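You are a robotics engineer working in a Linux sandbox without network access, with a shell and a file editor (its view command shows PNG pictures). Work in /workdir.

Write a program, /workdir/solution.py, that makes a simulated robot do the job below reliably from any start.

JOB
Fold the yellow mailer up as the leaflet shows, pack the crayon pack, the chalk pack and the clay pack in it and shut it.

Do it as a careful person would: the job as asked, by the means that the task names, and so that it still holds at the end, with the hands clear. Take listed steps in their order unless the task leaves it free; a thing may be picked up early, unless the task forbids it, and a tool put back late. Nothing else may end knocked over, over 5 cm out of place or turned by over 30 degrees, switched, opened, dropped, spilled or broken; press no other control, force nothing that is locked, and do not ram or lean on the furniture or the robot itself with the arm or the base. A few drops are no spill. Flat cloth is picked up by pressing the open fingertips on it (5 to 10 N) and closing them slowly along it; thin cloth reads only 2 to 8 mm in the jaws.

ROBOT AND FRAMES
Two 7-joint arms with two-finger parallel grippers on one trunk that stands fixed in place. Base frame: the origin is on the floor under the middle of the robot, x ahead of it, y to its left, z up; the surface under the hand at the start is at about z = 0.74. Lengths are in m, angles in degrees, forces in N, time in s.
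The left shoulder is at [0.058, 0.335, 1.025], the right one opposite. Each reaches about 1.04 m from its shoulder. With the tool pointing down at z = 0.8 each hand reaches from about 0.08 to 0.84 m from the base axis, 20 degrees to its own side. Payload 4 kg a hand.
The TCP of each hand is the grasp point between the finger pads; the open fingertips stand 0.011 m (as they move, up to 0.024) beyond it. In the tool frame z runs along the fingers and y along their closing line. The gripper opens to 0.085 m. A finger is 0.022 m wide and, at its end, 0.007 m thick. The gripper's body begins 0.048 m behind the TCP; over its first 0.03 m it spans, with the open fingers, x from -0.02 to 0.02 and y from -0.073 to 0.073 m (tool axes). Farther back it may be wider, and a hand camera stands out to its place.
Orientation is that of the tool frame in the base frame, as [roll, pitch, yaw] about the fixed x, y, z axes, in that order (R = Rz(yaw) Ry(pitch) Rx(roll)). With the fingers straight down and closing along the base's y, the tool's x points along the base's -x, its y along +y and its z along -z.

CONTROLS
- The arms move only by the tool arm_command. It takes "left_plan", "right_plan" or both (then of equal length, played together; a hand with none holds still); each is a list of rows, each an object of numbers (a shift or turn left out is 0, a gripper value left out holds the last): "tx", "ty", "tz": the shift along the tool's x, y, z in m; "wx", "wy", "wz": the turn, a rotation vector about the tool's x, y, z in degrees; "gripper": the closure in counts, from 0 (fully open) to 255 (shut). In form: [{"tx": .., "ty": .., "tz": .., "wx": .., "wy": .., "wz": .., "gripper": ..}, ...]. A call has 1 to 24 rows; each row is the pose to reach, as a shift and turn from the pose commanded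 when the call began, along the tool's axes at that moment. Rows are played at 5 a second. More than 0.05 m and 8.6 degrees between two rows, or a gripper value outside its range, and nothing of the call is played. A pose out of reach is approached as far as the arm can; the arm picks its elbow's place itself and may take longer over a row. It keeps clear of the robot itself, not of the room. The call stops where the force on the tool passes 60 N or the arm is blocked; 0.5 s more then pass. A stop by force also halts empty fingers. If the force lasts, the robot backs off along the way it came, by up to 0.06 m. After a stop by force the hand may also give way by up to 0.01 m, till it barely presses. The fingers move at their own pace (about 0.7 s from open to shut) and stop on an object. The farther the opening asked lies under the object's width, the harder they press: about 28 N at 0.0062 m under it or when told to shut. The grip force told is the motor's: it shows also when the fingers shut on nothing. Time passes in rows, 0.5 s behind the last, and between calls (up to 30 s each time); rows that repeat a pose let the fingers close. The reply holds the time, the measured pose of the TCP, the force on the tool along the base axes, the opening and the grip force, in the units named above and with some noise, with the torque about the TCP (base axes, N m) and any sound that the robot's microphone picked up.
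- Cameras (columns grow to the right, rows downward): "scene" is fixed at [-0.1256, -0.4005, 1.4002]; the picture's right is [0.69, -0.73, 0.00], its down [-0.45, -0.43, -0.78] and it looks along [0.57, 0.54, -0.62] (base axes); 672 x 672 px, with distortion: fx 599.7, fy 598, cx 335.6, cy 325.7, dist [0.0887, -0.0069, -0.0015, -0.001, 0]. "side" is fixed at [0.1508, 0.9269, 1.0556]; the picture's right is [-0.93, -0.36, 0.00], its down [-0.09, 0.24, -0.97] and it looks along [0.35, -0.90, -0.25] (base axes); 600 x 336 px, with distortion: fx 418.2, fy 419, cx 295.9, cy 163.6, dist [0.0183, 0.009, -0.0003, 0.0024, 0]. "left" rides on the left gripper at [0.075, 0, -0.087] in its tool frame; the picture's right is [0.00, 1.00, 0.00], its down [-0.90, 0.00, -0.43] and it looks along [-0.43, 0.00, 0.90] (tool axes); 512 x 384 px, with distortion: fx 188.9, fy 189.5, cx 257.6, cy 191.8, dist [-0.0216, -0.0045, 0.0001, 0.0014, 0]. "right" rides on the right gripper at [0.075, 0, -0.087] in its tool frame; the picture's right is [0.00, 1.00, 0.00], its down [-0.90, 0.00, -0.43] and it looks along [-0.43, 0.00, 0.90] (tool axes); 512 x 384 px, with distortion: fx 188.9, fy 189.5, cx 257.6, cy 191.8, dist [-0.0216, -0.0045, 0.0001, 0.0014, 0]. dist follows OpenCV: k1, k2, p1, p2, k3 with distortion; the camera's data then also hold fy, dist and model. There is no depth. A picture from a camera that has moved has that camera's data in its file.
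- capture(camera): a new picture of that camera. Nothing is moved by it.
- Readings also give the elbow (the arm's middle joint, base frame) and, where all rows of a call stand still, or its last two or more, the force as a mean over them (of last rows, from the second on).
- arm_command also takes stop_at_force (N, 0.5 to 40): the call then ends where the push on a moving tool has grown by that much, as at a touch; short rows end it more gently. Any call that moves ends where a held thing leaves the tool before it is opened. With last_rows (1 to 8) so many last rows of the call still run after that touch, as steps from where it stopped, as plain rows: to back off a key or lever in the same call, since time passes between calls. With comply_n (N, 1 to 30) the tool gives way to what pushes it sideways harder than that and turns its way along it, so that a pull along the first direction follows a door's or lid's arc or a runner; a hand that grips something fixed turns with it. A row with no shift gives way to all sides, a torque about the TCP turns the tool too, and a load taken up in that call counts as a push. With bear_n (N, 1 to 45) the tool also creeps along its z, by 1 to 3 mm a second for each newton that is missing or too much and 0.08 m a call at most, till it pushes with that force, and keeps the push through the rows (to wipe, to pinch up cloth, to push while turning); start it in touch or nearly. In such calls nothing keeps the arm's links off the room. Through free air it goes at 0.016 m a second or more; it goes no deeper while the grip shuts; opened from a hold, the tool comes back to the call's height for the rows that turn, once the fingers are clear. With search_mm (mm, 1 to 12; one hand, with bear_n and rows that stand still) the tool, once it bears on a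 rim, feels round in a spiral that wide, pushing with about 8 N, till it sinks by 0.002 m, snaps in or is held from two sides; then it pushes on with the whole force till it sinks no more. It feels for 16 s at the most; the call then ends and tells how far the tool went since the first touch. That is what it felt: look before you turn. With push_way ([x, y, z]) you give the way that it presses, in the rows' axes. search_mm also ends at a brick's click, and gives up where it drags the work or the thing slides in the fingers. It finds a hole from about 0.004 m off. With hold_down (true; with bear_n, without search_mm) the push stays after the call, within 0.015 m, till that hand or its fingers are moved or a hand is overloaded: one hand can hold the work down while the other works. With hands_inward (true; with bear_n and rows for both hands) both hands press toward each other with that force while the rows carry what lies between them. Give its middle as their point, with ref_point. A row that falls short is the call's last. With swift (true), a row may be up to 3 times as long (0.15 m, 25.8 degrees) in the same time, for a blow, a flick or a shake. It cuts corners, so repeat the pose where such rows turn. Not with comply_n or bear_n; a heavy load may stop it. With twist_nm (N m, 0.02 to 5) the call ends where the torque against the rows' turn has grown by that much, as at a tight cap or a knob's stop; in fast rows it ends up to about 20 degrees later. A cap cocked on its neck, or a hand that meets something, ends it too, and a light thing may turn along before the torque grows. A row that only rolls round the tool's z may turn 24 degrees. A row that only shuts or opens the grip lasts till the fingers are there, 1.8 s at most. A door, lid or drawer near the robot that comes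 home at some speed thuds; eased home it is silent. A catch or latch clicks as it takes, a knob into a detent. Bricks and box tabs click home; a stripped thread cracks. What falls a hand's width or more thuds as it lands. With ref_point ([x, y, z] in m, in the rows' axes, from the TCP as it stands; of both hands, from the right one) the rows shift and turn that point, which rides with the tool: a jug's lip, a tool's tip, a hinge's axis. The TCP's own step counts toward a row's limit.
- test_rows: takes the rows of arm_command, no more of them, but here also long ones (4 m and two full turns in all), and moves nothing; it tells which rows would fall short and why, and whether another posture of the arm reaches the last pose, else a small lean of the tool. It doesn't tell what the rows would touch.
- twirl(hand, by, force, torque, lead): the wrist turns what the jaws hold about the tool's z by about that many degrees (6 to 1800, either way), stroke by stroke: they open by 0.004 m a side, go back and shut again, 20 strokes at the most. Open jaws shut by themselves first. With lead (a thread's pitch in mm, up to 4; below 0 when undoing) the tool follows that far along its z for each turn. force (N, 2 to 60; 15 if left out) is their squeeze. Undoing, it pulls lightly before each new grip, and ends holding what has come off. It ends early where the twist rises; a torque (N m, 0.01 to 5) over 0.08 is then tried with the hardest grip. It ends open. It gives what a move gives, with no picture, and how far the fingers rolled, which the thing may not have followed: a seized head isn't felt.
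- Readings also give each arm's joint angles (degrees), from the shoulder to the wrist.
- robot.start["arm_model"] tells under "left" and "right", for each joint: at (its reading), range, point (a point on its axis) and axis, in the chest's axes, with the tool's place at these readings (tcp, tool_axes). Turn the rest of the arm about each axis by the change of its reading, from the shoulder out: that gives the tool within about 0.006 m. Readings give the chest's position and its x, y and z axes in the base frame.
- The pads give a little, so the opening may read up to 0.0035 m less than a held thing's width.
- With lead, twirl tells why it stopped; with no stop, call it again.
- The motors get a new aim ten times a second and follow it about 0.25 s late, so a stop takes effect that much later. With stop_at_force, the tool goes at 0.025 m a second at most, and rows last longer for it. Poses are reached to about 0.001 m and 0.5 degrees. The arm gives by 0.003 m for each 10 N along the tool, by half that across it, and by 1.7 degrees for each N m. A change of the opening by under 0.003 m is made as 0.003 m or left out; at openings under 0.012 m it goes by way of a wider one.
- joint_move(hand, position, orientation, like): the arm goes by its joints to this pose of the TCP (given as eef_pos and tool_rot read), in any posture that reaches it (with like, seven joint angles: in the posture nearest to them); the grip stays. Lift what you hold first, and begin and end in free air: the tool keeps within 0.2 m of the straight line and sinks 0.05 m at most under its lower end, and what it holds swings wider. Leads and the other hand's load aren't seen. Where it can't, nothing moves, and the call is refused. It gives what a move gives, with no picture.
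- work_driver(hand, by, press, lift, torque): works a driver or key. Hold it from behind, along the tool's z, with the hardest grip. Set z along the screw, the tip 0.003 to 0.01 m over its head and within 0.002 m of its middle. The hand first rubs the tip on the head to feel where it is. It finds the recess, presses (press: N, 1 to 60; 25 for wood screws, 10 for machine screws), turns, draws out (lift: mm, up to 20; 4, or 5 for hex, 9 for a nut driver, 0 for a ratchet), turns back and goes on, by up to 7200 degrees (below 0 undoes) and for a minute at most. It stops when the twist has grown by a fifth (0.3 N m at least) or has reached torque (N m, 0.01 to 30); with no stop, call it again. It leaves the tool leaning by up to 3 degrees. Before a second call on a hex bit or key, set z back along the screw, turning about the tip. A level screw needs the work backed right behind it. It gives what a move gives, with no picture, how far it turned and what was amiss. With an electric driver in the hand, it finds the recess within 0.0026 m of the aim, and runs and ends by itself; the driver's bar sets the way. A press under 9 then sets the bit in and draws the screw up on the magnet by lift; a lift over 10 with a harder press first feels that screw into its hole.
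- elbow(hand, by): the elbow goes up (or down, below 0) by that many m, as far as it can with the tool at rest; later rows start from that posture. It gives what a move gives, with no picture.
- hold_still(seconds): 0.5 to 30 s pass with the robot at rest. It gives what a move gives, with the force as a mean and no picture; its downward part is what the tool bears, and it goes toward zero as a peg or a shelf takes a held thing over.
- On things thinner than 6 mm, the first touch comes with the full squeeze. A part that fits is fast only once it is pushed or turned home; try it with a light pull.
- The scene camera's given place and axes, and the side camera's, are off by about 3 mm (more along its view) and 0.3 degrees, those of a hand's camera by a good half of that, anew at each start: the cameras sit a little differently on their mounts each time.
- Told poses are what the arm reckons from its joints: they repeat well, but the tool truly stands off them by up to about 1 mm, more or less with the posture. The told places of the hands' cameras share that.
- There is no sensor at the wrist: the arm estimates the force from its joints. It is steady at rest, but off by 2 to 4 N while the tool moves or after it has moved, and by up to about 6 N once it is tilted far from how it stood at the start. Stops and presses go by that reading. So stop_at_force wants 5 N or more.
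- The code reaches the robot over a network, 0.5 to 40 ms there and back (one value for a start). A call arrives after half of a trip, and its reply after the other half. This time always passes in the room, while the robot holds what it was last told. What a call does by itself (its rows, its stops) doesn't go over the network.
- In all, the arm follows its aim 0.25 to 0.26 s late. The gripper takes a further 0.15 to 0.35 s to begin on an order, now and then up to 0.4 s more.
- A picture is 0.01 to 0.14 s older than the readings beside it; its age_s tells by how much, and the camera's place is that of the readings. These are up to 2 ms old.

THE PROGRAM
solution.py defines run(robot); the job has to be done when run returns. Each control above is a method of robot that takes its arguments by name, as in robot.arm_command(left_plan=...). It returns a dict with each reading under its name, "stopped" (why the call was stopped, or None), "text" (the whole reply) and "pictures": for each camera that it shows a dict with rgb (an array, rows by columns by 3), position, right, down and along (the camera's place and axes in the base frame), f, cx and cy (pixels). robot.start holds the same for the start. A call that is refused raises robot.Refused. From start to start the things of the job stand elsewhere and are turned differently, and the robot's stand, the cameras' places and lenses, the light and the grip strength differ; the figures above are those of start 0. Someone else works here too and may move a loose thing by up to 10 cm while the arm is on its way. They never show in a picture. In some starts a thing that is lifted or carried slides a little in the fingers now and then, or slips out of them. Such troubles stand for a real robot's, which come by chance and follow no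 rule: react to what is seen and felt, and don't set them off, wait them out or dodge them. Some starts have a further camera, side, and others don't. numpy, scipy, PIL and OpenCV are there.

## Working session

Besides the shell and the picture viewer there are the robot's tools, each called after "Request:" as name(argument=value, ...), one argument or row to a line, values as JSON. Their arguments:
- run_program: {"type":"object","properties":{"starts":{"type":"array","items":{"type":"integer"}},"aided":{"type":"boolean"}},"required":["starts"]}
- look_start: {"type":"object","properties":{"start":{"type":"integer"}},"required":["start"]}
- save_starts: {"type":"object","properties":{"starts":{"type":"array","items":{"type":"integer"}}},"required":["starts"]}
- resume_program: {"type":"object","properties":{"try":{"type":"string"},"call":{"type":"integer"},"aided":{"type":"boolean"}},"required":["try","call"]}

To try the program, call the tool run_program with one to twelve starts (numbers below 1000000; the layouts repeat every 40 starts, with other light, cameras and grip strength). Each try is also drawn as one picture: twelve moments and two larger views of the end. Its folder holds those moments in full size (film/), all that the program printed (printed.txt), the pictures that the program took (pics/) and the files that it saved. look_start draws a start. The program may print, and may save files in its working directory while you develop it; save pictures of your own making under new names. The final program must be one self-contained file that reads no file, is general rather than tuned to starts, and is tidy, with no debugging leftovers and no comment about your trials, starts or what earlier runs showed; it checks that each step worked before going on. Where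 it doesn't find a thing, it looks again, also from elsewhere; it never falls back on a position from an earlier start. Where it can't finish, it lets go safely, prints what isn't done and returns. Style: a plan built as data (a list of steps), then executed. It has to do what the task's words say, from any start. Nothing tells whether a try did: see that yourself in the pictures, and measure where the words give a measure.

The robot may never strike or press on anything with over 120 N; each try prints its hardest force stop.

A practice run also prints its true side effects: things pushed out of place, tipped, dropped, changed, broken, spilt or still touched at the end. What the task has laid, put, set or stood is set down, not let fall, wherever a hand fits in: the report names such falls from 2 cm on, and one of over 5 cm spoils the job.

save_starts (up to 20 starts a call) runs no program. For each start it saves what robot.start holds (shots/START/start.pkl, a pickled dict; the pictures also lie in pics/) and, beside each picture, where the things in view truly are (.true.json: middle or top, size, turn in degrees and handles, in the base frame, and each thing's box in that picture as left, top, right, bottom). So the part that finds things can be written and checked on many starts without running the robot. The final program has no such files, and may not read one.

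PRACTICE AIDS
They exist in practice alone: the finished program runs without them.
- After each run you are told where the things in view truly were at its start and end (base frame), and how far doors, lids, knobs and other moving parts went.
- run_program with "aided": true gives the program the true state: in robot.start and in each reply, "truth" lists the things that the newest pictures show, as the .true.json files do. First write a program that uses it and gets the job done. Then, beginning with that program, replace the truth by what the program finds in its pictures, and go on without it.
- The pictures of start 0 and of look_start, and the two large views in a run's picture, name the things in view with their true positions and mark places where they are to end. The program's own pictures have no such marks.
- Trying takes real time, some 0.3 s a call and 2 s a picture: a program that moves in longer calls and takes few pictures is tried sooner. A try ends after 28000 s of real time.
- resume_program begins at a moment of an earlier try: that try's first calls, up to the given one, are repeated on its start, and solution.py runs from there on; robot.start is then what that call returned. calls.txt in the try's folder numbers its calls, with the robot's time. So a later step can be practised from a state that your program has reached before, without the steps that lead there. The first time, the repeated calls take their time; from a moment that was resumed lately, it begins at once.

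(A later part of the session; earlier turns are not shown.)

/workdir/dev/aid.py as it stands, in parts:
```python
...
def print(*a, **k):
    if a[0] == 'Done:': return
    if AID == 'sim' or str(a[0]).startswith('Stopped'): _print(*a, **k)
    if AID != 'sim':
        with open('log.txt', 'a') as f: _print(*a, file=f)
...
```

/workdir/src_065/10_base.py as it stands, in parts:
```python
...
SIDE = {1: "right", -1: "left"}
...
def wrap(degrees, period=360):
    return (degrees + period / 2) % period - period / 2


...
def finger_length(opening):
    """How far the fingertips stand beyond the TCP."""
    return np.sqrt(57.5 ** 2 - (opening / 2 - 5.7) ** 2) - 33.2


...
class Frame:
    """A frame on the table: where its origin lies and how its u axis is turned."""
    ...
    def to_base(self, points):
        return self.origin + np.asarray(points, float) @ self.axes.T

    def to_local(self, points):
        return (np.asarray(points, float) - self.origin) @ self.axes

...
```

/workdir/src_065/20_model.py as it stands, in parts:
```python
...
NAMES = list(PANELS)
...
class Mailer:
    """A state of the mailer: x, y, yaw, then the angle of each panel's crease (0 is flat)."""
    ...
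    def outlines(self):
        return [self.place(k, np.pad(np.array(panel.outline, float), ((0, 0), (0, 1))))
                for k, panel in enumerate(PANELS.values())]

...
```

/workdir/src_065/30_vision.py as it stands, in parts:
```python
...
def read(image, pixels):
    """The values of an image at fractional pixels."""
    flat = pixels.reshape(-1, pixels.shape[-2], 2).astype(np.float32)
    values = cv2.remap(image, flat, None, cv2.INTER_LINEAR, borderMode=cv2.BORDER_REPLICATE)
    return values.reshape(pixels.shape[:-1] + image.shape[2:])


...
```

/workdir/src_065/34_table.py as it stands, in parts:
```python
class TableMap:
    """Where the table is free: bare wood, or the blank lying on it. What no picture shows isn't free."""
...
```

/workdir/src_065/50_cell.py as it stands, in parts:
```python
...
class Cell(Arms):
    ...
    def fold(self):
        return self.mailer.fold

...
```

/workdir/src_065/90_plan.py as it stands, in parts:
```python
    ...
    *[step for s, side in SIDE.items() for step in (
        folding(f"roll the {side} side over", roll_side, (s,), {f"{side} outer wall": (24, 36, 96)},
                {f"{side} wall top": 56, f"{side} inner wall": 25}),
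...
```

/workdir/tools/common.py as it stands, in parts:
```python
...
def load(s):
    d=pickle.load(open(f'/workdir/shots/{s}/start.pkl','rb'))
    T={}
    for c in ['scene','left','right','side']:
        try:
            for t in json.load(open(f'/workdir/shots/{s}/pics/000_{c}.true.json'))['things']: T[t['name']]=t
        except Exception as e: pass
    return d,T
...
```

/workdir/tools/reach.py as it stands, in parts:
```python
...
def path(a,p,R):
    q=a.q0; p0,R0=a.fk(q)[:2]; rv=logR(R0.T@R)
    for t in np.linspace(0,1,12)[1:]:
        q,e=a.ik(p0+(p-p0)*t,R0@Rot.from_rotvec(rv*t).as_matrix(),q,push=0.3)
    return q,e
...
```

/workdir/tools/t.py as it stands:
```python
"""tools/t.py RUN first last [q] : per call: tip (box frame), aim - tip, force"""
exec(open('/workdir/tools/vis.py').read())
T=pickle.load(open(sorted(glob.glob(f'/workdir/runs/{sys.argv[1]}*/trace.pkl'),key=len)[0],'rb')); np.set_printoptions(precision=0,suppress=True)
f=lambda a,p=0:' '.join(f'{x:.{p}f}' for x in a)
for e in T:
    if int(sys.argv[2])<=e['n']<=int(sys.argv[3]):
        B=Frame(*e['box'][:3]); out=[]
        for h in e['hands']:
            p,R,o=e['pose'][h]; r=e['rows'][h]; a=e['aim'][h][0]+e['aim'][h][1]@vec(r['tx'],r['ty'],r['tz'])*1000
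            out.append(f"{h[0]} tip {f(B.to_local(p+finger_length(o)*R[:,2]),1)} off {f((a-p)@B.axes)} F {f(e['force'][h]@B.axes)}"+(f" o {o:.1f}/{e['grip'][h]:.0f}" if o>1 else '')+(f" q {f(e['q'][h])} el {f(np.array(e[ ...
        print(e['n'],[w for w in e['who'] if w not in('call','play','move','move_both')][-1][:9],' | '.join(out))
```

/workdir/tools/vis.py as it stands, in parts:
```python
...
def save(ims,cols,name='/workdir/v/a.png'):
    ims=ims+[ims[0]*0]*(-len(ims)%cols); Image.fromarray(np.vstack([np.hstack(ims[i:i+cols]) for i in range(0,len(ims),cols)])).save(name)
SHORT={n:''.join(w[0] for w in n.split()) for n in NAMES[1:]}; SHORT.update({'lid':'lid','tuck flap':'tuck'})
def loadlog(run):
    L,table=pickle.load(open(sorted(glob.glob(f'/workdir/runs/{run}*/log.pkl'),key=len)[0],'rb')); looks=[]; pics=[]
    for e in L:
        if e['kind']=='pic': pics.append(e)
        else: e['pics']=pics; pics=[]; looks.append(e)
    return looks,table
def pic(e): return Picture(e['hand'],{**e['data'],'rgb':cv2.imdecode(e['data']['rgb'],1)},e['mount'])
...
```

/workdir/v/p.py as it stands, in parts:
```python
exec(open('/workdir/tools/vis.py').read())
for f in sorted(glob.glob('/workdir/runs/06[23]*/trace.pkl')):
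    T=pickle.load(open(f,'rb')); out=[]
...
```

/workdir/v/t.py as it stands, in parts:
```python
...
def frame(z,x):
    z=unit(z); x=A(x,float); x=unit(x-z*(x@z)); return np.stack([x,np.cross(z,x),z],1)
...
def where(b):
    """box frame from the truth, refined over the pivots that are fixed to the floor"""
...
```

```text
truly, at the end (base frame, m): yellow mailer middle [0.463, 0.135, 0.741], turned -95.0 degrees; crayon pack middle [0.467, 0.19, 0.751], turned -9.0 degrees; yellow mailer inside top [0.467, 0.135, 0.743], turned -95.0 degrees; chalk pack middle [0.459, 0.088, 0.751], turned -2.0 degrees; clay pack middle [0.461, 0.142, 0.751], turned -5.0 degrees; yellow mailer left wall top middle [0.471, 0.225, 0.8], turned to 94.4 degrees (shut 90.0, open 0.0); yellow mailer right wall top middle [0.455, 0.045, 0.8], turned to 94.0 degrees (shut 90.0, open 0.0); yellow mailer left lid wing middle [0.471, 0.215, 0.777], turned to 93.3 degrees (shut 90.0, open 0.0); yellow mailer right lid wing middle [0.457, 0.054, 0.777], turned to 93.4 degrees (shut 90.0, open 0.0); yellow mailer left outer wall middle [0.471, 0.228, 0.771], turned to 89.6 degrees (shut 90.0, open 0.0); yellow mailer left front ear middle [0.443, 0.227, 0.77], turned to 89.4 degrees (shut 90.0, open 0.0); yellow mailer left inner wall middle [0.47, 0.221, 0.771], turned to 84.9 degrees (shut 90.0, open 0.0); yellow mailer right outer wall middle [0.455, 0.042, 0.771], turned to 89.5 degrees (shut 90.0, open 0.0); yellow mailer right front ear middle [0.427, 0.048, 0.77], turned to 89.4 degrees (shut 90.0, open 0.0); yellow mailer right inner wall middle [0.455, 0.049, 0.771], turned to 85.3 degrees (shut 90.0, open 0.0); yellow mailer left back ear middle [0.497, 0.222, 0.769], turned to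 89.4 degrees (shut 90.0, open 0.0)
truly, parts that move: yellow mailer left back ear turns from 90 (shut) to 0 (open) degrees: 0 at the start, -13.9 to 172 on the way, 89.4 at the end; yellow mailer back wall turns from 90 (shut) to 0 (open) degrees: -0 at the start, -0 to 144 on the way, 91.3 at the end; yellow mailer left outer wall turns from 90 (shut) to 0 (open) degrees: -0 at the start, -0.1 to 90.5 on the way, 89.6 at the end; yellow mailer left lid wing turns from 90 (shut) to 0 (open) degrees: 0 at the start, 0 to 172 on the way, 93.3 at the end; yellow mailer left wall top turns from 90 (shut) to 0 (open) degrees: -0 at the start, -0 to 112 on the way, 94.4 at the end; yellow mailer lid turns from 90 (shut) to 0 (open) degrees: -0 at the start, -13 to 91.5 on the way, 91.5 at the end; yellow mailer left inner wall turns from 90 (shut) to 0 (open) degrees: -0 at the start, -0.1 to 111 on the way, 84.9 at the end; yellow mailer left front ear turns from 90 (shut) to 0 (open) degrees: -0 at the start, -24.9 to 172 on the way, 89.4 at the end

start 119: the program ran to its end; ended at 872 s after 566 calls; force stops 1, the hardest at 67 N; side effects: none; picture: runs/066_start119/film.png
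truly, at the start (base frame, m): yellow mailer middle [0.339, 0.141, 0.741], turned -103.0 degrees; crayon pack middle [0.4, -0.099, 0.753], turned -97.0 degrees; yellow mailer inside top [0.343, 0.14, 0.743], turned -103.0 degrees; chalk pack middle [0.479, -0.115, 0.753], turned -106.0 degrees; clay pack middle [0.557, -0.131, 0.753], turned -98.0 degrees; art goods tray middle [0.479, -0.115, 0.747], turned -101.0 degrees; green plug middle [0.527, -0.277, 0.746], turned -90.0 degrees; green plug middle [0.527, -0.303, 0.746], turned -90.0 degrees; yellow mailer left lid wing middle [0.514, 0.205, 0.741], turned to 0.0 degrees (shut 90.0, open 0.0); blue plug middle [0.527, -0.337, 0.746], turned -90.0 degrees; yellow mailer right lid wing middle [0.466, 0.004, 0.741], turned to 0.0 degrees (shut 90.0, open 0.0); green lead middle [0.641, -0.29, 0.743]; yellow mailer lid middle [0.491, 0.105, 0.741], turned to -0.0 degrees (shut 90.0, open 0.0); yellow mailer left back ear middle [0.44, 0.231, 0.741], turned to 0.0 degrees (shut 90.0, open 0.0); yellow mailer tuck flap middle [0.562, 0.088, 0.741], turned to -0.0 degrees (shut 90.0, open 0.0); blue plug middle [0.527, -0.363, 0.746], turned -90.0 degrees
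truly, at the end (base frame, m): yellow mailer middle [0.468, 0.142, 0.741], turned -93.0 degrees; crayon pack middle [0.471, 0.196, 0.751], turned -5.0 degrees; yellow mailer inside top [0.472, 0.142, 0.743], turned -93.0 degrees; chalk pack middle [0.461, 0.096, 0.751], turned -5.0 degrees; clay pack middle [0.466, 0.145, 0.751], turned -3.0 degrees; yellow mailer left wall top middle [0.472, 0.232, 0.8], turned to 94.2 degrees (shut 90.0, open 0.0); yellow mailer right wall top middle [0.464, 0.052, 0.8], turned to 94.1 degrees (shut 90.0, open 0.0); yellow mailer left lid wing middle [0.473, 0.223, 0.777], turned to 93.6 degrees (shut 90.0, open 0.0); yellow mailer right lid wing middle [0.466, 0.061, 0.777], turned to 93.4 degrees (shut 90.0, open 0.0); yellow mailer left outer wall middle [0.472, 0.235, 0.771], turned to 89.5 degrees (shut 90.0, open 0.0); yellow mailer left inner wall middle [0.472, 0.228, 0.771], turned to 85.1 degrees (shut 90.0, open 0.0); yellow mailer left front ear middle [0.444, 0.233, 0.77], turned to 89.4 degrees (shut 90.0, open 0.0); yellow mailer right outer wall middle [0.464, 0.049, 0.771], turned to 89.5 degrees (shut 90.0, open 0.0); yellow mailer right front ear middle [0.436, 0.053, 0.77], turned to 89.4 degrees (shut 90.0, open 0.0); yellow mailer right inner wall middle [0.464, 0.056, 0.771], turned to 85.2 degrees (shut 90.0, open 0.0); yellow mailer left back ear middle [0.499, 0.231, 0.769], turned to 89.4 degrees (shut 90.0, open 0.0)
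truly, parts that move: yellow mailer left lid wing turns from 90 (shut) to 0 (open) degrees: 0 at the start, 0 to 172 on the way, 93.6 at the end; yellow mailer right lid wing turns from 90 (shut) to 0 (open) degrees: 0 at the start, 0 to 172 on the way, 93.4 at the end; yellow mailer lid turns from 90 (shut) to 0 (open) degrees: -0 at the start, -12.2 to 91.5 on the way, 91.5 at the end; yellow mailer left back ear turns from 90 (shut) to 0 (open) degrees: 0 at the start, -16.9 to 172 on the way, 89.4 at the end; yellow mailer tuck flap turns from 90 (shut) to 0 (open) degrees: -0 at the start, -0 to 123.2 on the way, 88.1 at the end; yellow mailer left inner wall turns from 90 (shut) to 0 (open) degrees: -0 at the start, -0.5 to 110.2 on the way, 85.1 at the end; yellow mailer left wall top turns from 90 (shut) to 0 (open) degrees: -0 at the start, -0 to 109.7 on the way, 94.2 at the end; yellow mailer left outer wall turns from 90 (shut) to 0 (open) degrees: -0 at the start, -0.1 to 90.4 on the way, 89.5 at the end

start 84: the program ran to its end; ended at 619 s after 384 calls; force stops 0; side effects: none; picture: runs/066_start84/film.png
truly, at the start (base frame, m): yellow mailer middle [0.351, 0.32, 0.741], turned -83.0 degrees; crayon pack middle [0.348, -0.045, 0.753], turned -80.0 degrees; yellow mailer inside top [0.355, 0.321, 0.743], turned -83.0 degrees; chalk pack middle [0.428, -0.037, 0.753], turned -89.0 degrees; clay pack middle [0.507, -0.029, 0.753], turned -81.0 degrees; art goods tray middle [0.428, -0.037, 0.747], turned -84.0 degrees; yellow mailer left lid wing middle [0.491, 0.443, 0.741], turned to 0.0 degrees (shut 90.0, open 0.0); yellow mailer left back ear middle [0.413, 0.44, 0.741], turned to 0.0 degrees (shut 90.0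, open 0.0); yellow mailer right inner wall middle [0.375, 0.134, 0.741], turned to -0.0 degrees (shut 90.0, open 0.0); yellow mailer right wall top middle [0.371, 0.165, 0.741], turned to -0.0 degrees (shut 90.0, open 0.0); yellow mailer left inner wall middle [0.326, 0.506, 0.741], turned to -0.0 degrees (shut 90.0, open 0.0); yellow mailer left wall top middle [0.33, 0.475, 0.741], turned to -0.0 degrees (shut 90.0, open 0.0); yellow mailer left outer wall middle [0.335, 0.442, 0.741], turned to -0.0 degrees (shut 90.0, open 0.0); yellow mailer lid middle [0.505, 0.34, 0.741], turned to -0.0 degrees (shut 90.0, open 0.0); yellow mailer tuck flap middle [0.577, 0.35, 0.741], turned to -0.0 degrees (shut 90.0, open 0.0); yellow mailer back wall middle [0.429, 0.33, 0.741], turned to -0.0 degrees (shut 90.0, open 0.0)
truly, at the end (base frame, m): yellow mailer middle [0.424, 0.309, 0.741], turned -94.0 degrees; crayon pack middle [0.348, -0.045, 0.753], turned -80.0 degrees; yellow mailer inside top [0.428, 0.309, 0.743], turned -94.0 degrees; chalk pack middle [0.428, -0.037, 0.753], turned -89.0 degrees; clay pack middle [0.507, -0.029, 0.753], turned -81.0 degrees; yellow mailer tuck flap middle [0.509, 0.304, 0.916], turned to 21.2 degrees (shut 90.0, open 0.0); yellow mailer left lid wing middle [0.507, 0.407, 0.844], turned to 0.1 degrees (shut 90.0, open 0.0); yellow mailer right lid wing middle [0.493, 0.201, 0.844], turned to 1.4 degrees (shut 90.0, open 0.0); yellow mailer right inner wall middle [0.417, 0.202, 0.803], turned to 75.3 degrees (shut 90.0, open 0.0); yellow mailer right wall top middle [0.415, 0.176, 0.789], turned to 34.4 degrees (shut 90.0, open 0.0); yellow mailer lid middle [0.5, 0.304, 0.844], turned to 0.7 degrees (shut 90.0, open 0.0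); yellow mailer left front ear middle [0.393, 0.401, 0.774], turned to 89.6 degrees (shut 90.0, open 0.0); yellow mailer right front ear middle [0.382, 0.223, 0.774], turned to 93.0 degrees (shut 90.0, open 0.0); yellow mailer left back ear middle [0.465, 0.397, 0.774], turned to 89.6 degrees (shut 90.0, open 0.0); yellow mailer right back ear middle [0.454, 0.219, 0.774], turned to 94.7 degrees (shut 90.0, open 0.0); yellow mailer right outer wall middle [0.417, 0.196, 0.764], turned to 48.1 degrees (shut 90.0, open 0.0)
truly, parts that move: yellow mailer left lid wing turns from 90 (shut) to 0 (open) degrees: 0 at the start, 0 to 0.1 on the way, 0.1 at the end; yellow mailer left back ear turns from 90 (shut) to 0 (open) degrees: 0 at the start, -16.5 to 172 on the way, 89.6 at the end; yellow mailer right inner wall turns from 90 (shut) to 0 (open) degrees: -0 at the start, -0.1 to 140.2 on the way, 75.3 at the end; yellow mailer right wall top turns from 90 (shut) to 0 (open) degrees: -0 at the start, -0.8 to 60.9 on the way, 34.4 at the end; yellow mailer left inner wall turns from 90 (shut) to 0 (open) degrees: -0 at the start, -0.1 to 45.8 on the way, 19 at the end; yellow mailer left wall top turns from 90 (shut) to 0 (open) degrees: -0 at the start, -0 to 11.4 on the way, 0.5 at the end; yellow mailer left outer wall turns from 90 (shut) to 0 (open) degrees: -0 at the start, -0.1 to 0.5 on the way, 0.2 at the end; yellow mailer lid turns from 90 (shut) to 0 (open) degrees: -0 at the start, -0 to 13.6 on the way, 0.7 at the end
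Stopped: 'lock the right side' didn't work in 4 attempts. Not done: lock the right side; roll the left side over; lock the left side; press the sides' tops flat; turn the wrists back; bring the box near the packs; fold the right wing in; fold the left wing in; pack the crayon pack; push the crayon pack aside; pack the chalk pack; push the chalk pack aside; pack the clay pack; turn the wrists back; fold the tuck flap; shut the lid.

start 100: the program ran to its end; ended at 757 s after 490 calls; force stops 0; side effects: none; picture: runs/066_start100/film.png
truly, at the start (base frame, m): yellow mailer middle [0.314, 0.201, 0.741], turned -69.0 degrees; crayon pack middle [0.298, -0.111, 0.753], turned -82.0 degrees; yellow mailer inside top [0.318, 0.203, 0.743], turned -69.0 degrees; chalk pack middle [0.378, -0.104, 0.753], turned -91.0 degrees; clay pack middle [0.458, -0.098, 0.753], turned -83.0 degrees; art goods tray middle [0.378, -0.104, 0.747], turned -86.0 degrees; yellow mailer lid middle [0.459, 0.258, 0.741], turned to -0.0 degrees (shut 90.0, open 0.0); yellow mailer tuck flap middle [0.527, 0.284, 0.741], turned to -0.0 degrees (shut 90.0, open 0.0); yellow mailer right lid wing middle [0.497, 0.162, 0.741], turned to 0.0 degrees (shut 90.0, open 0.0); yellow mailer back wall middle [0.388, 0.23, 0.741], turned to -0.0 degrees (shut 90.0, open 0.0); yellow mailer right inner wall middle [0.383, 0.026, 0.741], turned to -0.0 degrees (shut 90.0, open 0.0); mailer leaflet middle [0.719, 0.238, 0.873], turned -77.0 degrees; green plug middle [0.477, -0.277, 0.746], turned -90.0 degrees; yellow mailer left lid wing middle [0.421, 0.354, 0.741], turned to 0.0 degrees (shut 90.0, open 0.0); yellow mailer right back ear middle [0.427, 0.126, 0.741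], turned to 0.0 degrees (shut 90.0, open 0.0); green lead middle [0.591, -0.29, 0.743]
truly, at the end (base frame, m): yellow mailer middle [0.463, 0.136, 0.741], turned -95.0 degrees; crayon pack middle [0.467, 0.188, 0.751], turned -12.0 degrees; yellow mailer inside top [0.467, 0.136, 0.743], turned -95.0 degrees; chalk pack middle [0.463, 0.086, 0.751], turned -9.0 degrees; clay pack middle [0.463, 0.136, 0.751], turned -5.0 degrees; yellow mailer left wall top middle [0.47, 0.226, 0.8], turned to 94.7 degrees (shut 90.0, open 0.0); yellow mailer right wall top middle [0.455, 0.046, 0.8], turned to 94.0 degrees (shut 90.0, open 0.0); yellow mailer left lid wing middle [0.471, 0.216, 0.777], turned to 93.8 degrees (shut 90.0, open 0.0); yellow mailer right lid wing middle [0.458, 0.056, 0.777], turned to 93.2 degrees (shut 90.0, open 0.0); yellow mailer left outer wall middle [0.47, 0.229, 0.771], turned to 89.6 degrees (shut 90.0, open 0.0); yellow mailer left front ear middle [0.442, 0.228, 0.77], turned to 89.4 degrees (shut 90.0, open 0.0); yellow mailer left inner wall middle [0.47, 0.222, 0.771], turned to 84.6 degrees (shut 90.0, open 0.0); yellow mailer right outer wall middle [0.455, 0.043, 0.771], turned to 89.6 degrees (shut 90.0, open 0.0); yellow mailer right front ear middle [0.427, 0.049, 0.77], turned to 89.4 degrees (shut 90.0, open 0.0); yellow mailer right inner wall middle [0.456, 0.05, 0.771], turned to 85.3 degrees (shut 90.0, open 0.0); yellow mailer left back ear middle [0.497, 0.224, 0.769], turned to 89.4 degrees (shut 90.0, open 0.0)
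truly, parts that move: yellow mailer lid turns from 90 (shut) to 0 (open) degrees: -0 at the start, -12.7 to 91.5 on the way, 91.5 at the end; yellow mailer tuck flap turns from 90 (shut) to 0 (open) degrees: -0 at the start, -0 to 125.5 on the way, 88.1 at the end; yellow mailer right lid wing turns from 90 (shut) to 0 (open) degrees: 0 at the start, 0 to 172 on the way, 93.2 at the end; yellow mailer back wall turns from 90 (shut) to 0 (open) degrees: -0 at the start, -0 to 145 on the way, 91.3 at the end; yellow mailer right inner wall turns from 90 (shut) to 0 (open) degrees: -0 at the start, -18.3 to 108.5 on the way, 85.3 at the end; yellow mailer left lid wing turns from 90 (shut) to 0 (open) degrees: 0 at the start, 0 to 172 on the way, 93.8 at the end; yellow mailer right back ear turns from 90 (shut) to 0 (open) degrees: 0 at the start, -16.5 to 172 on the way, 89.4 at the end; yellow mailer left back ear turns from 90 (shut) to 0 (open) degrees: 0 at the start, -16.4 to 172 on the way, 89.4 at the end
```

```bash
cd /workdir && python3 tools/s.py 066
```

```text
== 100 end 490 757s shut lid lid=92 tuck=88 err2.0  [-49 2 11 -6 0] [49 4 11 -4 0] [1 1 11 -0 0]
    push chalk pack aside: fingers dont get down beside chalk pack; 439 again push chalk aside
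== 107 end 520 789s shut lid tuck=95 err2.3  [-48 2 11 -4 0] [49 -6 11 -2 0] [1 -3 11 0 0]
    pack clay pack: clay pack isnt between jaws; 468 again clay; 504 again shut lid; 512 again shut lid; 520 again shut lid; Stopped: 'shut the lid' didn't work in 4 attempts. 
== 110 end 480 757s shut lid tuck=95 err3.7  [-49 -2 11 1 0] [49 -6 11 -3 0] [1 -1 11 0 0]
    259 lock right side q0.92 err3.7; 464 again shut lid; 472 again shut lid; 480 again shut lid; Stopped: 'shut the lid' didn't work in 4 attempts. 
== 113 end 481 770s shut lid lid=92 tuck=88 err2.5  [-51 -0 11 -3 0] [46 -1 11 4 0] [-5 -2 11 1 0]
    465 again shut lid; 473 again shut lid; 481 again shut lid
== 119 end 566 871s shut lid lid=92 tuck=88 err2.3  [-48 3 11 -2 0] [47 -4 11 -2 0] [-1 -1 11 -0 0]
    33 again lay blank straight; 253 again roll right side; lock right side: stopped in row 6 (right hand): force on tool passed its limit at 67 N (reading; 282 again bring mailer back; 307 again bring mailer back; pack clay pack: clay pack isnt between jaws; 538 again clay
== 80 end 487 746s shut lid lid=92 tuck=88 err1.8  [-49 0 11 0 0] [49 -0 11 -2 0] [-0 1 11 -1 0]
    33 again lay blank straight
== 82 end 486 728s shut lid lid=92 tuck=88 err2.7  [-47 -1 11 -2 0] [49 -1 11 -1 0] [0 -3 11 0 0]
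== 84 end 378 612s lock right side  err2.1 
    263 again roll right side; 322 again lock right side; 350 again lock right side; 378 again lock right side; Stopped: 'lock the right side' didn't work in 4 attempts. 
== 88 end 473 722s shut lid lid=92 tuck=88 err1.8  [-48 -1 11 2 0] [51 1 11 -5 0] [3 2 11 -0 0]
== 95 end 484 742s shut lid lid=92 tuck=88 err3.5  [-49 -1 11 0 0] [49 -3 11 -2 0] [0 -1 11 0 0]
    pack chalk pack: stopped in row 1 (right hand): held thing left tool; commanded pose is now mea; 423 again chalk
== 96 end 466 718s shut lid lid=92 tuck=88 err2.7  [-49 -1 11 -2 0] [49 -2 11 -1 0] [1 -2 11 -0 0]
== 97 end 481 736s shut lid lid=92 tuck=88 err3.6  [-48 1 11 -1 0] [50 1 11 1 0] [3 -1 11 -0 0]
    273 lock right side q0.92 err3.6
```

```bash
cd /workdir && for s in 84 119; do echo == $s; sed -n '/sides within\|right front ear/,/roll the left/p' runs/066_start$s/log.txt | cut -c1-210; done; for s in 107 110 100 95 119; do echo == $s; grep -A1 "pack" runs/066_start$s/log.txt | grep "^    packs\|Trouble\|stopped\|heard" | sed 's/[. ]\+/ /g' | cut -c1-150; done; tail -4 runs/066_start113/log.txt; tail -5 runs/066_start107/log.txt | cut -c1-200
```

```text
== 84
[167 241s F12] bring the sides within reach: [432.4 308.4 -96. ] bw=71 rbe=-5 rwt=0 | q0.93 [-2.  -1.   0.2] 
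[179 262s F40] fold the right front ear in: [431.2 308.  -96. ] fw=57 rfe=93 rwt=0 | q0.96 [-1.5 -0.3  0.2] rfe-5
[191 284s F42] fold the right back ear in: [430.4 308.  -96. ] bw=57 rfe=93 rbe=95 rwt=0 | q0.95 [-1.3 -1.   0.3] rfe-4
[205 306s F30] fold the left front ear in: [430.2 307.  -95. ] rfe=93 lfe=94 | q0.96 [-1.5 -1.3 -0.7] rfe-4
[219 331s F28] fold the left back ear in: [429.8 305.8 -96. ] rfe=93 lbe=94 | q0.96 [-1.3 -1.1  0.3] rfe-4
[234 356s F41] push the walls upright: [429.5 305.5 -95. ] fw=73 bw=75 rfe=93 rwt=0 | q0.96 [-1.8 -0.4 -0.6] rfe-5
[249 385s F54] roll the right side over: [429.8 310.9 -94. ] rwt=-1 riw=42 lfe=94 | q0.94 [-1.7 -1.3 -0.6] rwt+22 riw-22
[263 413s F40] roll the right side over: [429.1 310.9 -94. ] rfe=73 rbe=78 row=44 rwt=2 riw=59 lfe=94 | q0.85 [-0.5 -1.3 -0.3] rfe+14 rbe+16 row-5 rwt+53 riw-33
   [276] stopped in row 3 (right hand): the held thing left the tool; the commanded pose is now the measured one
[293 464s F35] lock the right side: [426.8 311.1 -94. ] bw=75 rfe=93 row=48 rwt=34 riw=75 lbe=89 | q0.96 [ 0.  -1.6  0. ] rfe-5 rwt+23 riw-18 lbe+4
   [308] stopped in row 1 (right hand): the held thing left the tool; the commanded pose is now the measured one
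[322 514s F34] lock the right side: [425.3 310.1 -94. ] rfe=93 rwt=34 riw=75 lbe=89 | q0.96 [-0.7 -1.3  0.1] rfe-5 rwt+17 riw-12
[350 563s F35] lock the right side: [424.8 309.1 -94. ] rfe=93 rbe=95 row=48 rwt=34 riw=75 lbe=89 | q0.90 [-0.4 -1.1  0.4] rwt+8 riw+22
[378 612s F36] lock the right side: [424.3 309.1 -94. ] rfe=93 rbe=95 rwt=34 riw=75 lfe=90 | q0.96 [-0.5 -1.4  0.4] rwt+18 riw-13 lfe-5
Stopped: 'lock the right side' didn't work in 4 attempts. Not done: lock the right side; roll the left side over; lock the left side; press the sides' tops flat; turn the wrists back; bring the box near the pac
== 119
[158 213s F8] bring the sides within reach: [461. 243. -95.] bw=70 lid=0 rbe=-5 lbe=-5 | q0.91 [-0.6  0.1  0. ] 
[170 235s F43] fold the right front ear in: [460. 243. -95.] fw=57 rfe=93 rbe=-5 lbe=-5 | q0.94 [-1.   0.4  0.3] rfe-4
[183 259s F40] fold the right back ear in: [459.5 243.  -95. ] bw=57 lid=0 rfe=93 rbe=93 lbe=-5 | q0.95 [-1.4  0.7  0.5] rfe-5
[196 283s F34] fold the left front ear in: [458.5 243.  -95. ] rfe=93 lfe=94 lwt=1 | q0.95 [-0.9 -0.   0.4] rfe-5
[209 306s F36] fold the left back ear in: [458. 242. -95.] lid=0 rfe=93 lfe=94 lbe=93 lwt=1 | q0.95 [-0.8 -0.1  0.3] rfe-5
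[224 331s F43] push the walls upright: [457. 242. -94.] fw=72 bw=77 rfe=93 lfe=94 | q0.96 [-1.   0.4 -0.5] rfe-5 lfe-4
[239 359s F43] roll the right side over: [456.7 252.2 -92. ] lid=1 rfe=92 row=5 riw=44 lfe=94 | q0.96 [-0.5  0.2 -0.5] rfe-5 rwt+22 riw-23 lfe-4
[253 387s F40] roll the right side over: [456.7 252.2 -92. ] bw=70 lid=1 rfe=91 rbe=73 row=42 rwt=61 riw=18 lfe=94 | q0.94 [-0.6  0.2 -0.4] rfe-5 rbe+20 lfe-5
   [264] stopped in row 6 (right hand): the force on the tool passed its limit at 67 N (the readings are from after the stop); the commanded pose is now the me
Trouble with 'lock the right side': stopped in row 6 (right hand): the force on the tool passed its limit at 67 N (the readings are from after the stop); the commanded pose is now the measured one
[273 420s F36] lock the right side: [494.1 275.  -69. ] bw=73 lid=1 rfe=91 row=50 riw=18 lfe=94 | q0.80 [-1.3 -0.3  0.1] rfe-4 rwt-57 riw+52 lfe-6
[282 440s F4] bring the mailer back: [460.  241.3 -95. ] bw=72 lid=0 rfe=91 rbe=79 row=41 rwt=60 riw=18 lfe=94 | q0.93 [-0.8 -0.2  0.1] lid+4 rfe-5 rbe+13 row+7 rwt-57 riw+53 lfe-6
   [298] heard: click
[307 480s F24] bring the mailer back: [460.9 240.9 -96. ] fw=82 bw=86 lid=0 rfe=89 rbe=90 row=90 rwt=94 riw=85 | q0.92 [-2.3 -0.1  0.1] lid+5 riw+8
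[322 507s F39] roll the left side over: [459.7 240.5 -96. ] fw=91 lid=0 rfe=89 rbe=90 riw=85 low=42 lwt=56 liw=24 | q0.89 [-2.1 -0.2 -0. ] fw-9 lid+5
== 107
 packs [228 24 13 -74 0 ] [246 -54 13 -83 0 ] [ 263 -131 13 -75 0 ]
 packs [-21 2 11 0 0 ] [247 -52 13 -83 0 ] [ 264 -131 13 -75 0 ]
 packs [-49 2 11 -4 0 ] [247 -52 13 -83 0 ] [ 264 -131 13 -75 0 ]
 packs [-48 2 11 -4 0 ] [21 -5 11 0 0 ] [ 264 -131 13 -75 0 ]
 packs [-48 2 11 -4 0 ] [49 -5 11 -2 0 ] [ 264 -130 13 -75 0 ]
Trouble with 'pack the clay pack': the clay pack isn't between the jaws
 packs [-48 2 11 -4 0 ] [49 -5 11 -2 0 ] [217 -55 13 -74 0 ]
 packs [-48 2 11 -4 0 ] [49 -6 11 -2 0 ] [ 1 -3 11 0 0 ]
== 110
 packs [215 -89 13 -87 0 ] [217 -9 13 84 0 ] [217 71 13 -88 0 ]
 packs [-20 0 11 0 0 ] [217 -9 13 84 0 ] [218 72 13 -88 0 ]
 packs [-48 1 11 1 0 ] [217 -10 13 84 0 ] [218 71 13 -88 0 ]
 packs [-49 -1 11 1 0 ] [21 -5 11 0 0 ] [217 72 13 -88 0 ]
 packs [-49 -1 11 1 0 ] [49 -6 11 -3 0 ] [217 70 13 -88 0 ]
 packs [-49 -2 11 1 0 ] [49 -6 11 -3 0 ] [ 1 -1 11 0 0 ]
== 100
 packs [ 256 -146 13 -77 0 ] [242 -67 13 -86 0 ] [229 12 13 -78 0 ]
 packs [-22 -0 11 -0 0 ] [241 -66 13 -86 0 ] [228 13 13 -78 0 ]
 packs [-50 2 11 -6 0 ] [240 -66 13 -86 0 ] [227 13 13 -78 0 ]
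 packs [-49 2 11 -6 0 ] [25 5 11 -0 0 ] [228 13 13 -78 0 ]
Trouble with 'push the chalk pack aside': the fingers don't get down beside the chalk pack
 packs [-48 2 11 -6 0 ] [25 5 11 -0 0 ] [229 13 13 -78 0 ]
 packs [-49 2 11 -6 0 ] [49 5 11 -4 0 ] [228 13 13 -78 0 ]
 packs [-49 2 11 -6 0 ] [49 4 11 -4 0 ] [ 1 1 11 -0 0 ]
== 95
 packs [383 -88 13 -77 0 ] [370 -9 13 -86 0 ] [358 70 13 -78 0 ]
 packs [-20 0 11 0 0 ] [369 -8 13 -86 0 ] [357 71 13 -78 0 ]
 packs [-49 -1 11 0 0 ] [369 -8 13 -86 0 ] [357 71 13 -78 0 ]
Trouble with 'pack the chalk pack': stopped in row 1 (right hand): the held thing left the tool; the commanded pose is now the measured one
 packs [-49 -0 11 0 0 ] [369 -10 13 -87 0 ] [357 71 13 -78 0 ]
 packs [-49 -1 11 0 0 ] [21 -2 11 0 0 ] [357 71 13 -78 0 ]
 packs [-49 -0 11 0 0 ] [49 -3 11 -2 0 ] [357 71 13 -78 0 ]
 packs [-49 -1 11 0 0 ] [49 -3 11 -2 0 ] [ 0 -1 11 0 0 ]
== 119
 packs [188 -40 13 79 0 ] [208 37 13 70 0 ] [228 115 13 78 0 ]
 packs [-21 3 11 -1 0 ] [207 38 13 70 0 ] [228 117 13 78 0 ]
 packs [-49 3 11 -3 0 ] [207 39 13 70 0 ] [228 117 13 78 0 ]
 packs [-47 3 11 -2 0 ] [29 -4 11 -2 0 ] [241 104 13 76 0 ]
 packs [-48 3 11 -2 0 ] [46 -4 11 -2 0 ] [240 104 13 76 0 ]
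Trouble with 'pack the clay pack': the clay pack isn't between the jaws
 packs [-48 3 11 -2 0 ] [46 -4 11 -2 0 ] [239 104 13 76 0 ]
 packs [-48 3 11 -2 0 ] [47 -4 11 -2 0 ] [-1 -1 11 -0 0 ]
[457 723s F21] shut the lid: [463. 135. -95.] lid=78 tuck=99 | q0.86 [0.2 0.1 0.2] tuck-6
[465 738s F20] shut the lid: [462. 135. -95.] tuck=98 | q0.86 [ 1.1 -1.3  0.1] tuck-5
[473 753s F21] shut the lid: [462. 135. -95.] tuck=98 | q0.86 [ 1.3 -0.9  0.1] tuck-6
[481 770s F2] shut the lid: [463. 135. -95.] lid=92 tuck=88 | q0.83 [-0.9 -1.1  0.2] tuck+6
[496 744s F16] shut the lid: [460.6 135.  -95. ] lid=82 tuck=96 | q0.85 [ 0.7 -0.3 -0.4] tuck-4
[504 758s F17] shut the lid: [460.6 135.  -95. ] tuck=96 | q0.86 [ 1.2 -0.5 -0.5] tuck-4
[512 773s F17] shut the lid: [460.6 135.  -95. ] tuck=95 | q0.85 [ 1.7 -0.3 -0.5] tuck-4
[520 789s F17] shut the lid: [460.6 135.  -95. ] tuck=95 | q0.87 [ 2.3  0.1 -0.4] tuck-5
Stopped: 'shut the lid' didn't work in 4 attempts. Not done: shut the lid.
```

```bash
cd /workdir && python3 - <<'E'
exec(open('/workdir/tools/vis.py').read())
for r in ('113','107','110','88'):
    L,t=loadlog('066_start'+r)
    for e in L[-6 if r=='113' else -5:][:6 if r=='113' else 2] if r!='88' else L[-2:]:
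        m=Mailer(np.where(np.isfinite(e['true']),e['true'],e['seen'])); P=e['pics'][-1]['packs']
        print(r,e['calls'],e['step'][:14],' '.join(f"{SHORT[n]}={a:.1f}" for n,a in zip(NAMES[1:],e['true'][3:]) if SHORT[n] in('lid','tuck','rlw','llw','bw','fw')),*[np.r_[m.frame.to_local(1000*np.array(t['centre']))[:2],wrap(t['yaw']-m.frame.yaw-90,180)].round() for t in P.values()],'seen lid',round(Mailer(e['seen']).fold['lid']))
E
python3 tools/t.py 066_start113 446 478 | grep shut_lid; python3 tools/t.py 066_start84 235 247
```

```text
113 429 pack the clay  fw=90.4 bw=nan lid=-1.3 tuck=21.6 rlw=93.4 llw=93.8 [-51.  -1.  -3.] [46. -1.  4.] [-5. -2.  1.] seen lid -3
113 440 fold the tuck  fw=90.3 bw=nan lid=1.1 tuck=57.3 rlw=93.4 llw=93.8 [-51.  -1.  -3.] [46. -1.  3.] [-5. -2.  1.] seen lid 3
113 457 shut the lid fw=89.2 bw=90.3 lid=78.5 tuck=98.7 rlw=93.4 llw=93.9 [-57.  -2.  -3.] [47.  0.  3.] [-7. -3.  0.] seen lid 78
113 465 shut the lid fw=89.2 bw=89.5 lid=79.5 tuck=97.7 rlw=93.4 llw=95.1 [-55.  -1.  -3.] [47.  0.  3.] [-7. -2.  0.] seen lid 78
113 473 shut the lid fw=89.2 bw=89.4 lid=79.7 tuck=97.6 rlw=93.4 llw=93.9 [-55.  -1.  -4.] [47.  0.  3.] [-7. -2.  0.] seen lid 77
113 481 shut the lid fw=89.1 bw=91.3 lid=91.5 tuck=88.1 rlw=93.4 llw=93.3 [-55.  -1.  -4.] [47.  0.  3.] [-7. -3.  0.] seen lid 91
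107 479 fold the tuck  fw=90.3 bw=nan lid=0.4 tuck=58.8 rlw=93.2 llw=93.7 [-48.   2.  -4.] [49. -6. -2.] [ 0. -3.  0.] seen lid 1
107 496 shut the lid fw=89.3 bw=90.2 lid=82.2 tuck=96.3 rlw=93.2 llw=93.7 [-52.   1.  -5.] [48. -6. -3.] [-1. -4. -1.] seen lid 81
110 439 fold the tuck  fw=90.3 bw=nan lid=0.1 tuck=59.2 rlw=93.2 llw=93.7 [-47.  -2.   1.] [51. -7. -3.] [ 3. -2.  0.] seen lid 0
110 456 shut the lid fw=89.5 bw=89.7 lid=82.7 tuck=95.8 rlw=93.2 llw=93.7 [-49.  -3.   1.] [50. -7. -2.] [ 2. -3.  0.] seen lid 82
88 456 fold the tuck  fw=90.3 bw=nan lid=0.5 tuck=58.5 rlw=93.3 llw=93.7 [-47.  -1.   1.] [50. -1. -6.] [ 3.  2. -1.] seen lid 2
88 473 shut the lid fw=89.1 bw=91.3 lid=91.5 tuck=88.1 rlw=93.2 llw=93.7 [-51.  -2.   1.] [50. -0. -7.] [ 2.  2. -1.] seen lid 91
446 shut_lid r tip -1.7 -10.4 103.6 off 2 0 -3 F 1 -0 2 o 31.4/3
447 shut_lid r tip -2.1 -18.0 90.9 off 2 1 -3 F -1 -0 3 o 31.4/4
448 shut_lid r tip -1.9 -21.0 79.2 off 2 1 -3 F -1 0 0 o 31.4/3
449 shut_lid r tip -2.0 -37.9 81.4 off 2 -1 -4 F 1 1 4 o 62.9/2
450 shut_lid r tip -2.5 -38.4 52.6 off 2 -0 -9 F 0 -1 11 o 64.0/5
451 shut_lid r tip -1.6 -54.9 140.6 off 2 0 -3 F -1 -1 -0 o 62.5/0
452 shut_lid r tip -1.3 -32.4 112.2 off 1 0 -2 F 0 -0 2
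453 shut_lid r tip -2.2 -31.5 75.8 off 2 -0 -14 F 6 -4 20
454 shut_lid r tip -1.5 -33.4 131.3 off 1 1 -1 F -1 -1 -0
458 shut_lid l tip -260.2 -59.5 250.4 off 0 -0 -0 F -1 0 2
459 shut_lid r tip 148.5 -25.0 271.3 off 1 -0 -1 F 2 1 0
460 shut_lid r tip -2.6 -32.4 112.5 off 3 0 -3 F -0 -0 1
461 shut_lid r tip -2.0 -32.3 76.3 off 2 0 -14 F 7 -4 19
462 shut_lid r tip -1.2 -32.9 132.2 off 1 1 -2 F 1 -0 -0
466 shut_lid l tip -259.9 -59.3 250.4 off -0 -1 -0 F 1 1 1
467 shut_lid r tip 149.1 -24.6 271.3 off 1 -0 -1 F 0 -1 -0
468 shut_lid r tip -1.8 -32.6 111.6 off 2 1 -2 F 1 -0 -0
469 shut_lid r tip -2.1 -32.4 76.1 off 2 0 -14 F 7 -4 20
470 shut_lid r tip -1.4 -32.6 132.1 off 1 1 -2 F 1 -1 -1
474 shut_lid l tip -259.8 -59.4 249.7 off -0 -1 0 F -2 1 1
475 shut_lid r tip 148.6 -25.0 271.3 off 1 0 -1 F 0 -1 1
476 shut_lid r tip -1.8 -32.7 111.8 off 2 1 -2 F 1 -0 0
477 shut_lid r tip -2.0 -32.6 63.7 off 2 1 -2 F 1 -0 -0
478 shut_lid r tip -1.5 -32.3 130.7 off 1 0 -1 F 1 0 1
235 hold_floo l tip -28.3 -31.1 133.5 off 0 -1 -1 F -0 -0 2 | r tip 190.9 -50.5 152.5 off -1 1 -0 F -0 1 -2
236 hold l tip -27.5 -6.4 10.7 off -0 -1 -0 F 0 -1 4
237 hold l tip -27.7 -6.1 4.4 off -2 -4 -10 F 5 -0 26
238 hold l tip -27.6 -6.0 4.3 off 3 -6 -18 F -6 -2 42
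239 hold l tip -27.6 -6.1 4.4 off -1 -6 -17 F 2 -0 42
240 roll_side r tip 236.5 -13.1 5.8 off -1 1 0 F -1 0 -2
241 roll_side r tip 185.7 -10.0 39.9 off -13 -2 -21 F 34 -4 42
242 roll_side r tip 81.6 -14.1 75.2 off -0 2 0 F -0 1 -0
243 roll_side r tip 74.0 -13.0 57.6 off 0 1 -2 F -1 2 1
244 roll_side r tip 118.6 -12.7 41.7 off -1 1 -0 F -1 2 -2
245 roll_side r tip 170.3 -13.1 109.7 off -0 1 0 F 0 2 -2
246 roll_side l tip -27.9 -31.0 133.1 off 0 -1 -0 F 0 -0 1
247 hover l tip -150.3 -25.9 290.4 off 1 -1 -0 F 1 -3 1 | r tip 150.2 -23.1 289.7 off 0 -0 0 F -1 1 0
```

```bash
cd /workdir && python3 - <<'E'
exec(open('/workdir/tools/vis.py').read())
import os
for d in sorted(glob.glob('/workdir/runs/06[236]*')):
    r=os.path.basename(d); L,t=loadlog(r+'/')if 0 else (None,None)
    L,_=pickle.load(open(d+'/log.pkl','rb')); L=[e for e in L if e['kind']=='look']; T=pickle.load(open(d+'/trace.pkl','rb')); out=[]
    for s,side in SIDE.items():
        k=[i for i,e in enumerate(L) if e['step']==f'roll the {side} side over']
        if not k: continue
        a=L[k[0]-1]; m=Mailer(a['true']); B=Frame(*a['seen'][:3]); du=B.to_local(m.frame.origin)[0]*s
        P=[e for e in T if e['step']==f'roll the {side} side over' and 'roll_side' in e['who'] and e['hands']==[side] and 'hold' not in e['who']]
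        f=lambda e:(lambda p,R,o:B.to_local(p+finger_length(o)*R[:,2])*(s,1,1))(*e['pose'][side])
        out.append(f"{side[0]} iw {m.fold[side+' inner wall']:.1f} du {du:+.1f} z0 {f(P[0])[2]:.1f} tip {f(P[1])[0]:.0f},{f(P[1])[2]:.0f} F {np.linalg.norm(P[1]['force'][side]):.0f} -> top {Mailer(L[k[0]]['true']).fold[side+' wall top']:.0f}")
    print(r[2:].replace('_start',':'),f"y{a['seen'][1]:.0f}",' | '.join(out))
E
```

```text
2:26 y220 r iw 21.8 du +1.1 z0 5.6 tip 173,18 F 3 -> top 62 | l iw nan du -0.7 z0 5.9 tip 173,20 F 5 -> top 56
2:28 y213 r iw 19.3 du -0.2 z0 5.3 tip 172,19 F 4 -> top 60 | l iw nan du +1.2 z0 4.6 tip 174,19 F 4 -> top 56
2:4 y303 r iw 18.0 du -0.3 z0 5.5 tip 175,19 F 5 -> top 56 | l iw nan du +0.9 z0 5.5 tip 173,19 F 5 -> top 56
2:5 y219 r iw 17.8 du +1.3 z0 6.3 tip 173,20 F 4 -> top 51 | l iw nan du -0.2 z0 6.1 tip 174,20 F 3 -> top 56
3:41 y219 r iw 19.4 du +0.3 z0 5.9 tip 173,20 F 5 -> top 56 | l iw nan du -0.6 z0 6.0 tip 173,20 F 3 -> top 55
3:43 y229 r iw 20.3 du -0.3 z0 5.8 tip 173,19 F 5 -> top 58 | l iw nan du +0.4 z0 5.3 tip 174,20 F 5 -> top 56
3:46 y218 r iw 20.4 du +0.9 z0 7.0 tip 173,20 F 4 -> top 54 | l iw nan du -0.3 z0 5.4 tip 173,19 F 4 -> top 56
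3:47 y218 r iw 19.9 du -0.1 z0 5.7 tip 174,19 F 5 -> top 59 | l iw nan du +0.0 z0 5.7 tip 173,19 F 3 -> top 56
3:49 y219 r iw 18.9 du -0.6 z0 6.1 tip 173,19 F 5 -> top 56 | l iw nan du +0.7 z0 5.6 tip 174,19 F 5 -> top 57
3:50 y218 r iw 19.6 du +0.1 z0 6.0 tip 172,19 F 6 -> top 58 | l iw nan du +0.9 z0 5.9 tip 174,20 F 4 -> top 57
3:51 y217 r iw 18.8 du +0.8 z0 6.8 tip 173,20 F 3 -> top 56 | l iw nan du -0.0 z0 5.9 tip 174,20 F 2 -> top 56
3:52 y241 r iw 21.1 du -0.7 z0 6.1 tip 172,19 F 4 -> top 55
3:53 y214 r iw 18.6 du -0.4 z0 6.2 tip 174,20 F 5 -> top 58 | l iw nan du +0.9 z0 4.9 tip 175,18 F 5 -> top 57
3:54 y219 r iw 19.0 du +0.5 z0 6.5 tip 173,20 F 4 -> top 57 | l iw nan du +1.0 z0 5.3 tip 173,19 F 6 -> top 57
6:100 y249 r iw 21.0 du -0.4 z0 5.0 tip 175,18 F 6 -> top 63 | l iw nan du +0.9 z0 5.6 tip 174,20 F 2 -> top 56
6:107 y241 r iw 20.7 du +0.6 z0 7.1 tip 173,20 F 5 -> top 54 | l iw nan du +0.2 z0 4.6 tip 174,19 F 2 -> top 58
6:110 y273 r iw 19.6 du -0.6 z0 5.7 tip 174,18 F 3 -> top 60 | l iw nan du +1.5 z0 5.9 tip 173,21 F 4 -> top 55
6:113 y217 r iw 21.2 du -0.5 z0 5.9 tip 173,19 F 6 -> top 54 | l iw nan du +0.8 z0 5.6 tip 172,20 F 8 -> top 57
6:119 y241 r iw 19.7 du +0.3 z0 15.8 tip 195,24 F 43 -> top -1 | l iw nan du +0.3 z0 6.6 tip 174,20 F 5 -> top 56
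6:80 y225 r iw 21.3 du +0.3 z0 5.4 tip 174,19 F 6 -> top 61 | l iw nan du -0.1 z0 6.0 tip 173,20 F 4 -> top 56
6:82 y219 r iw 20.4 du +0.5 z0 6.0 tip 173,20 F 5 -> top 59 | l iw nan du -0.8 z0 5.8 tip 174,19 F 4 -> top 57
6:84 y305 r iw 17.8 du -0.6 z0 5.8 tip 186,40 F 54 -> top -1
6:88 y217 r iw 20.9 du -0.2 z0 5.2 tip 174,19 F 6 -> top 59 | l iw nan du +0.7 z0 5.1 tip 174,20 F 6 -> top 56
6:95 y236 r iw 19.3 du -0.1 z0 4.4 tip 174,18 F 6 -> top 64 | l iw nan du -0.3 z0 5.9 tip 174,20 F 6 -> top 56
6:96 y218 r iw 20.8 du +0.3 z0 7.1 tip 173,20 F 3 -> top 54 | l iw nan du +0.3 z0 6.4 tip 174,20 F 6 -> top 56
6:97 y218 r iw 19.5 du -0.2 z0 5.8 tip 173,20 F 2 -> top 59 | l iw nan du +0.2 z0 5.8 tip 173,19 F 7 -> top 56
```

```bash
cd /workdir && python3 tools/t.py 066_start84 255 259; echo; python3 tools/t.py 066_start119 230 234;echo;  python3 tools/t.py 066_start119 245 249; echo; python3 tools/t.py 066_start119 254 266 | cut -c1-120; python3 - <<'E'
exec(open('/workdir/tools/vis.py').read())
L,t=loadlog('066_start119')
e=[e for e in L if e['step'].startswith('push the walls')][0]
D=t['distance']; im=np.clip(128+D*2,0,255).astype(np.uint8); im=cv2.cvtColor(im,cv2.COLOR_GRAY2RGB); im[D<0]=(90,0,0)
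im=cv2.resize(im,None,fx=2,fy=2,interpolation=cv2.INTER_NEAREST)
m=Mailer(e['seen']); px=lambda p:tuple(((p[:2]-TableMap.CORNER)/3*2)[::-1].astype(int))
for o in m.outlines(): cv2.polylines(im,[np.array([px(p) for p in o])],True,(255,255,0))
for p in ((222,-50),(222,50),(262,-30),(262,20),(140,100),(236,-12)): cv2.circle(im,px(m.frame.to_base([*p,0])),2,(0,255,255),-1)
im=np.ascontiguousarray(im[::-1,::-1][150:534,150:662])
save([im,np.asarray(pic(e['pics'][-1]).data['rgb'])],2)
E
```

```text
255 roll_side r tip 173.2 -12.5 19.6 off -1 0 -1 F 0 2 -2
256 roll_side r tip 82.2 -13.5 76.6 off -1 1 -1 F -0 1 0
257 roll_side r tip 71.4 -13.1 65.0 off 2 1 -9 F 1 -0 9
258 roll_side r tip 118.5 -12.7 58.0 off -1 1 -16 F 11 -2 25
259 roll_side r tip 170.9 -13.4 110.5 off -1 1 -1 F -2 2 -3

230 roll_side r tip 236.0 -12.3 15.8 off -0 0 -10 F 5 -5 20
231 roll_side r tip 194.8 -3.4 23.9 off -22 -8 -5 F 37 -2 23
232 roll_side r tip 80.9 -12.6 74.3 off 1 1 1 F 2 -2 1
233 roll_side r tip 73.8 -12.8 56.4 off 0 1 -0 F 3 -1 2
234 roll_side r tip 118.3 -12.6 40.7 off -1 1 1 F 2 -2 0

245 roll_side r tip 172.6 -13.0 17.7 off -0 1 1 F 4 0 -0
246 roll_side r tip 81.4 -13.3 74.9 off 0 1 1 F 4 -1 3
247 roll_side r tip 71.2 -12.5 65.1 off 3 0 -9 F 2 -4 15
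248 roll_side r tip 121.0 -12.2 51.0 off -3 0 -9 F 12 -5 19
249 roll_side r tip 170.1 -12.1 108.6 off -0 0 1 F 2 -1 -1

254 pinch_ear l tip -89.5 -2.3 65.3 off -0 3 -0 F -0 -1 1 o 22.1/0
255 pinch_ear l tip -90.0 -1.9 21.0 off 0 2 -0 F -1 -1 1 o 22.1/0
256 pinch_ear l tip -90.5 -1.8 21.7 off 1 2 -1 F -1 -1 1 o 2.7/29
257 pinch_ear l tip -89.6 -1.0 20.4 off -0 1 -9 F -0 -4 18 o 2.7/28
258 pinch_ear l tip -87.4 -0.8 19.5 off -3 1 -13 F 2 -7 28 o 3.1/27
259 pinch_ear l tip -83.4 -0.7 17.7 off -6 1 -16 F 7 -6 35 o 3.7/28
260 pinch_ear l tip -91.0 -0.0 4.8 off 1 0 -8 F -3 1 16 o 3.1/27
261 lock_side r tip 177.8 -18.8 83.6 off 1 0 1 F 3 -1 1 o 52.4/0
262 lock_side r tip 128.1 -12.6 47.9 off -0 1 2 F 4 -2 -1 o 52.4/0
263 lock_side r tip 79.0 -11.8 52.2 off -0 -0 1 F 2 -2 -0 o 40.5/0
264 lock_side r tip 74.7 -12.9 25.2 off 2 1 -10 F 2 -4 1 o 35.7/0
265 let_go l tip -90.9 0.2 4.4 off -0 0 1 F -1 -0 2 o 12.9/0
266 let_go l tip -91.2 -5.0 34.2 off -0 0 0 F -1 -0 0 o 12.9/0
```

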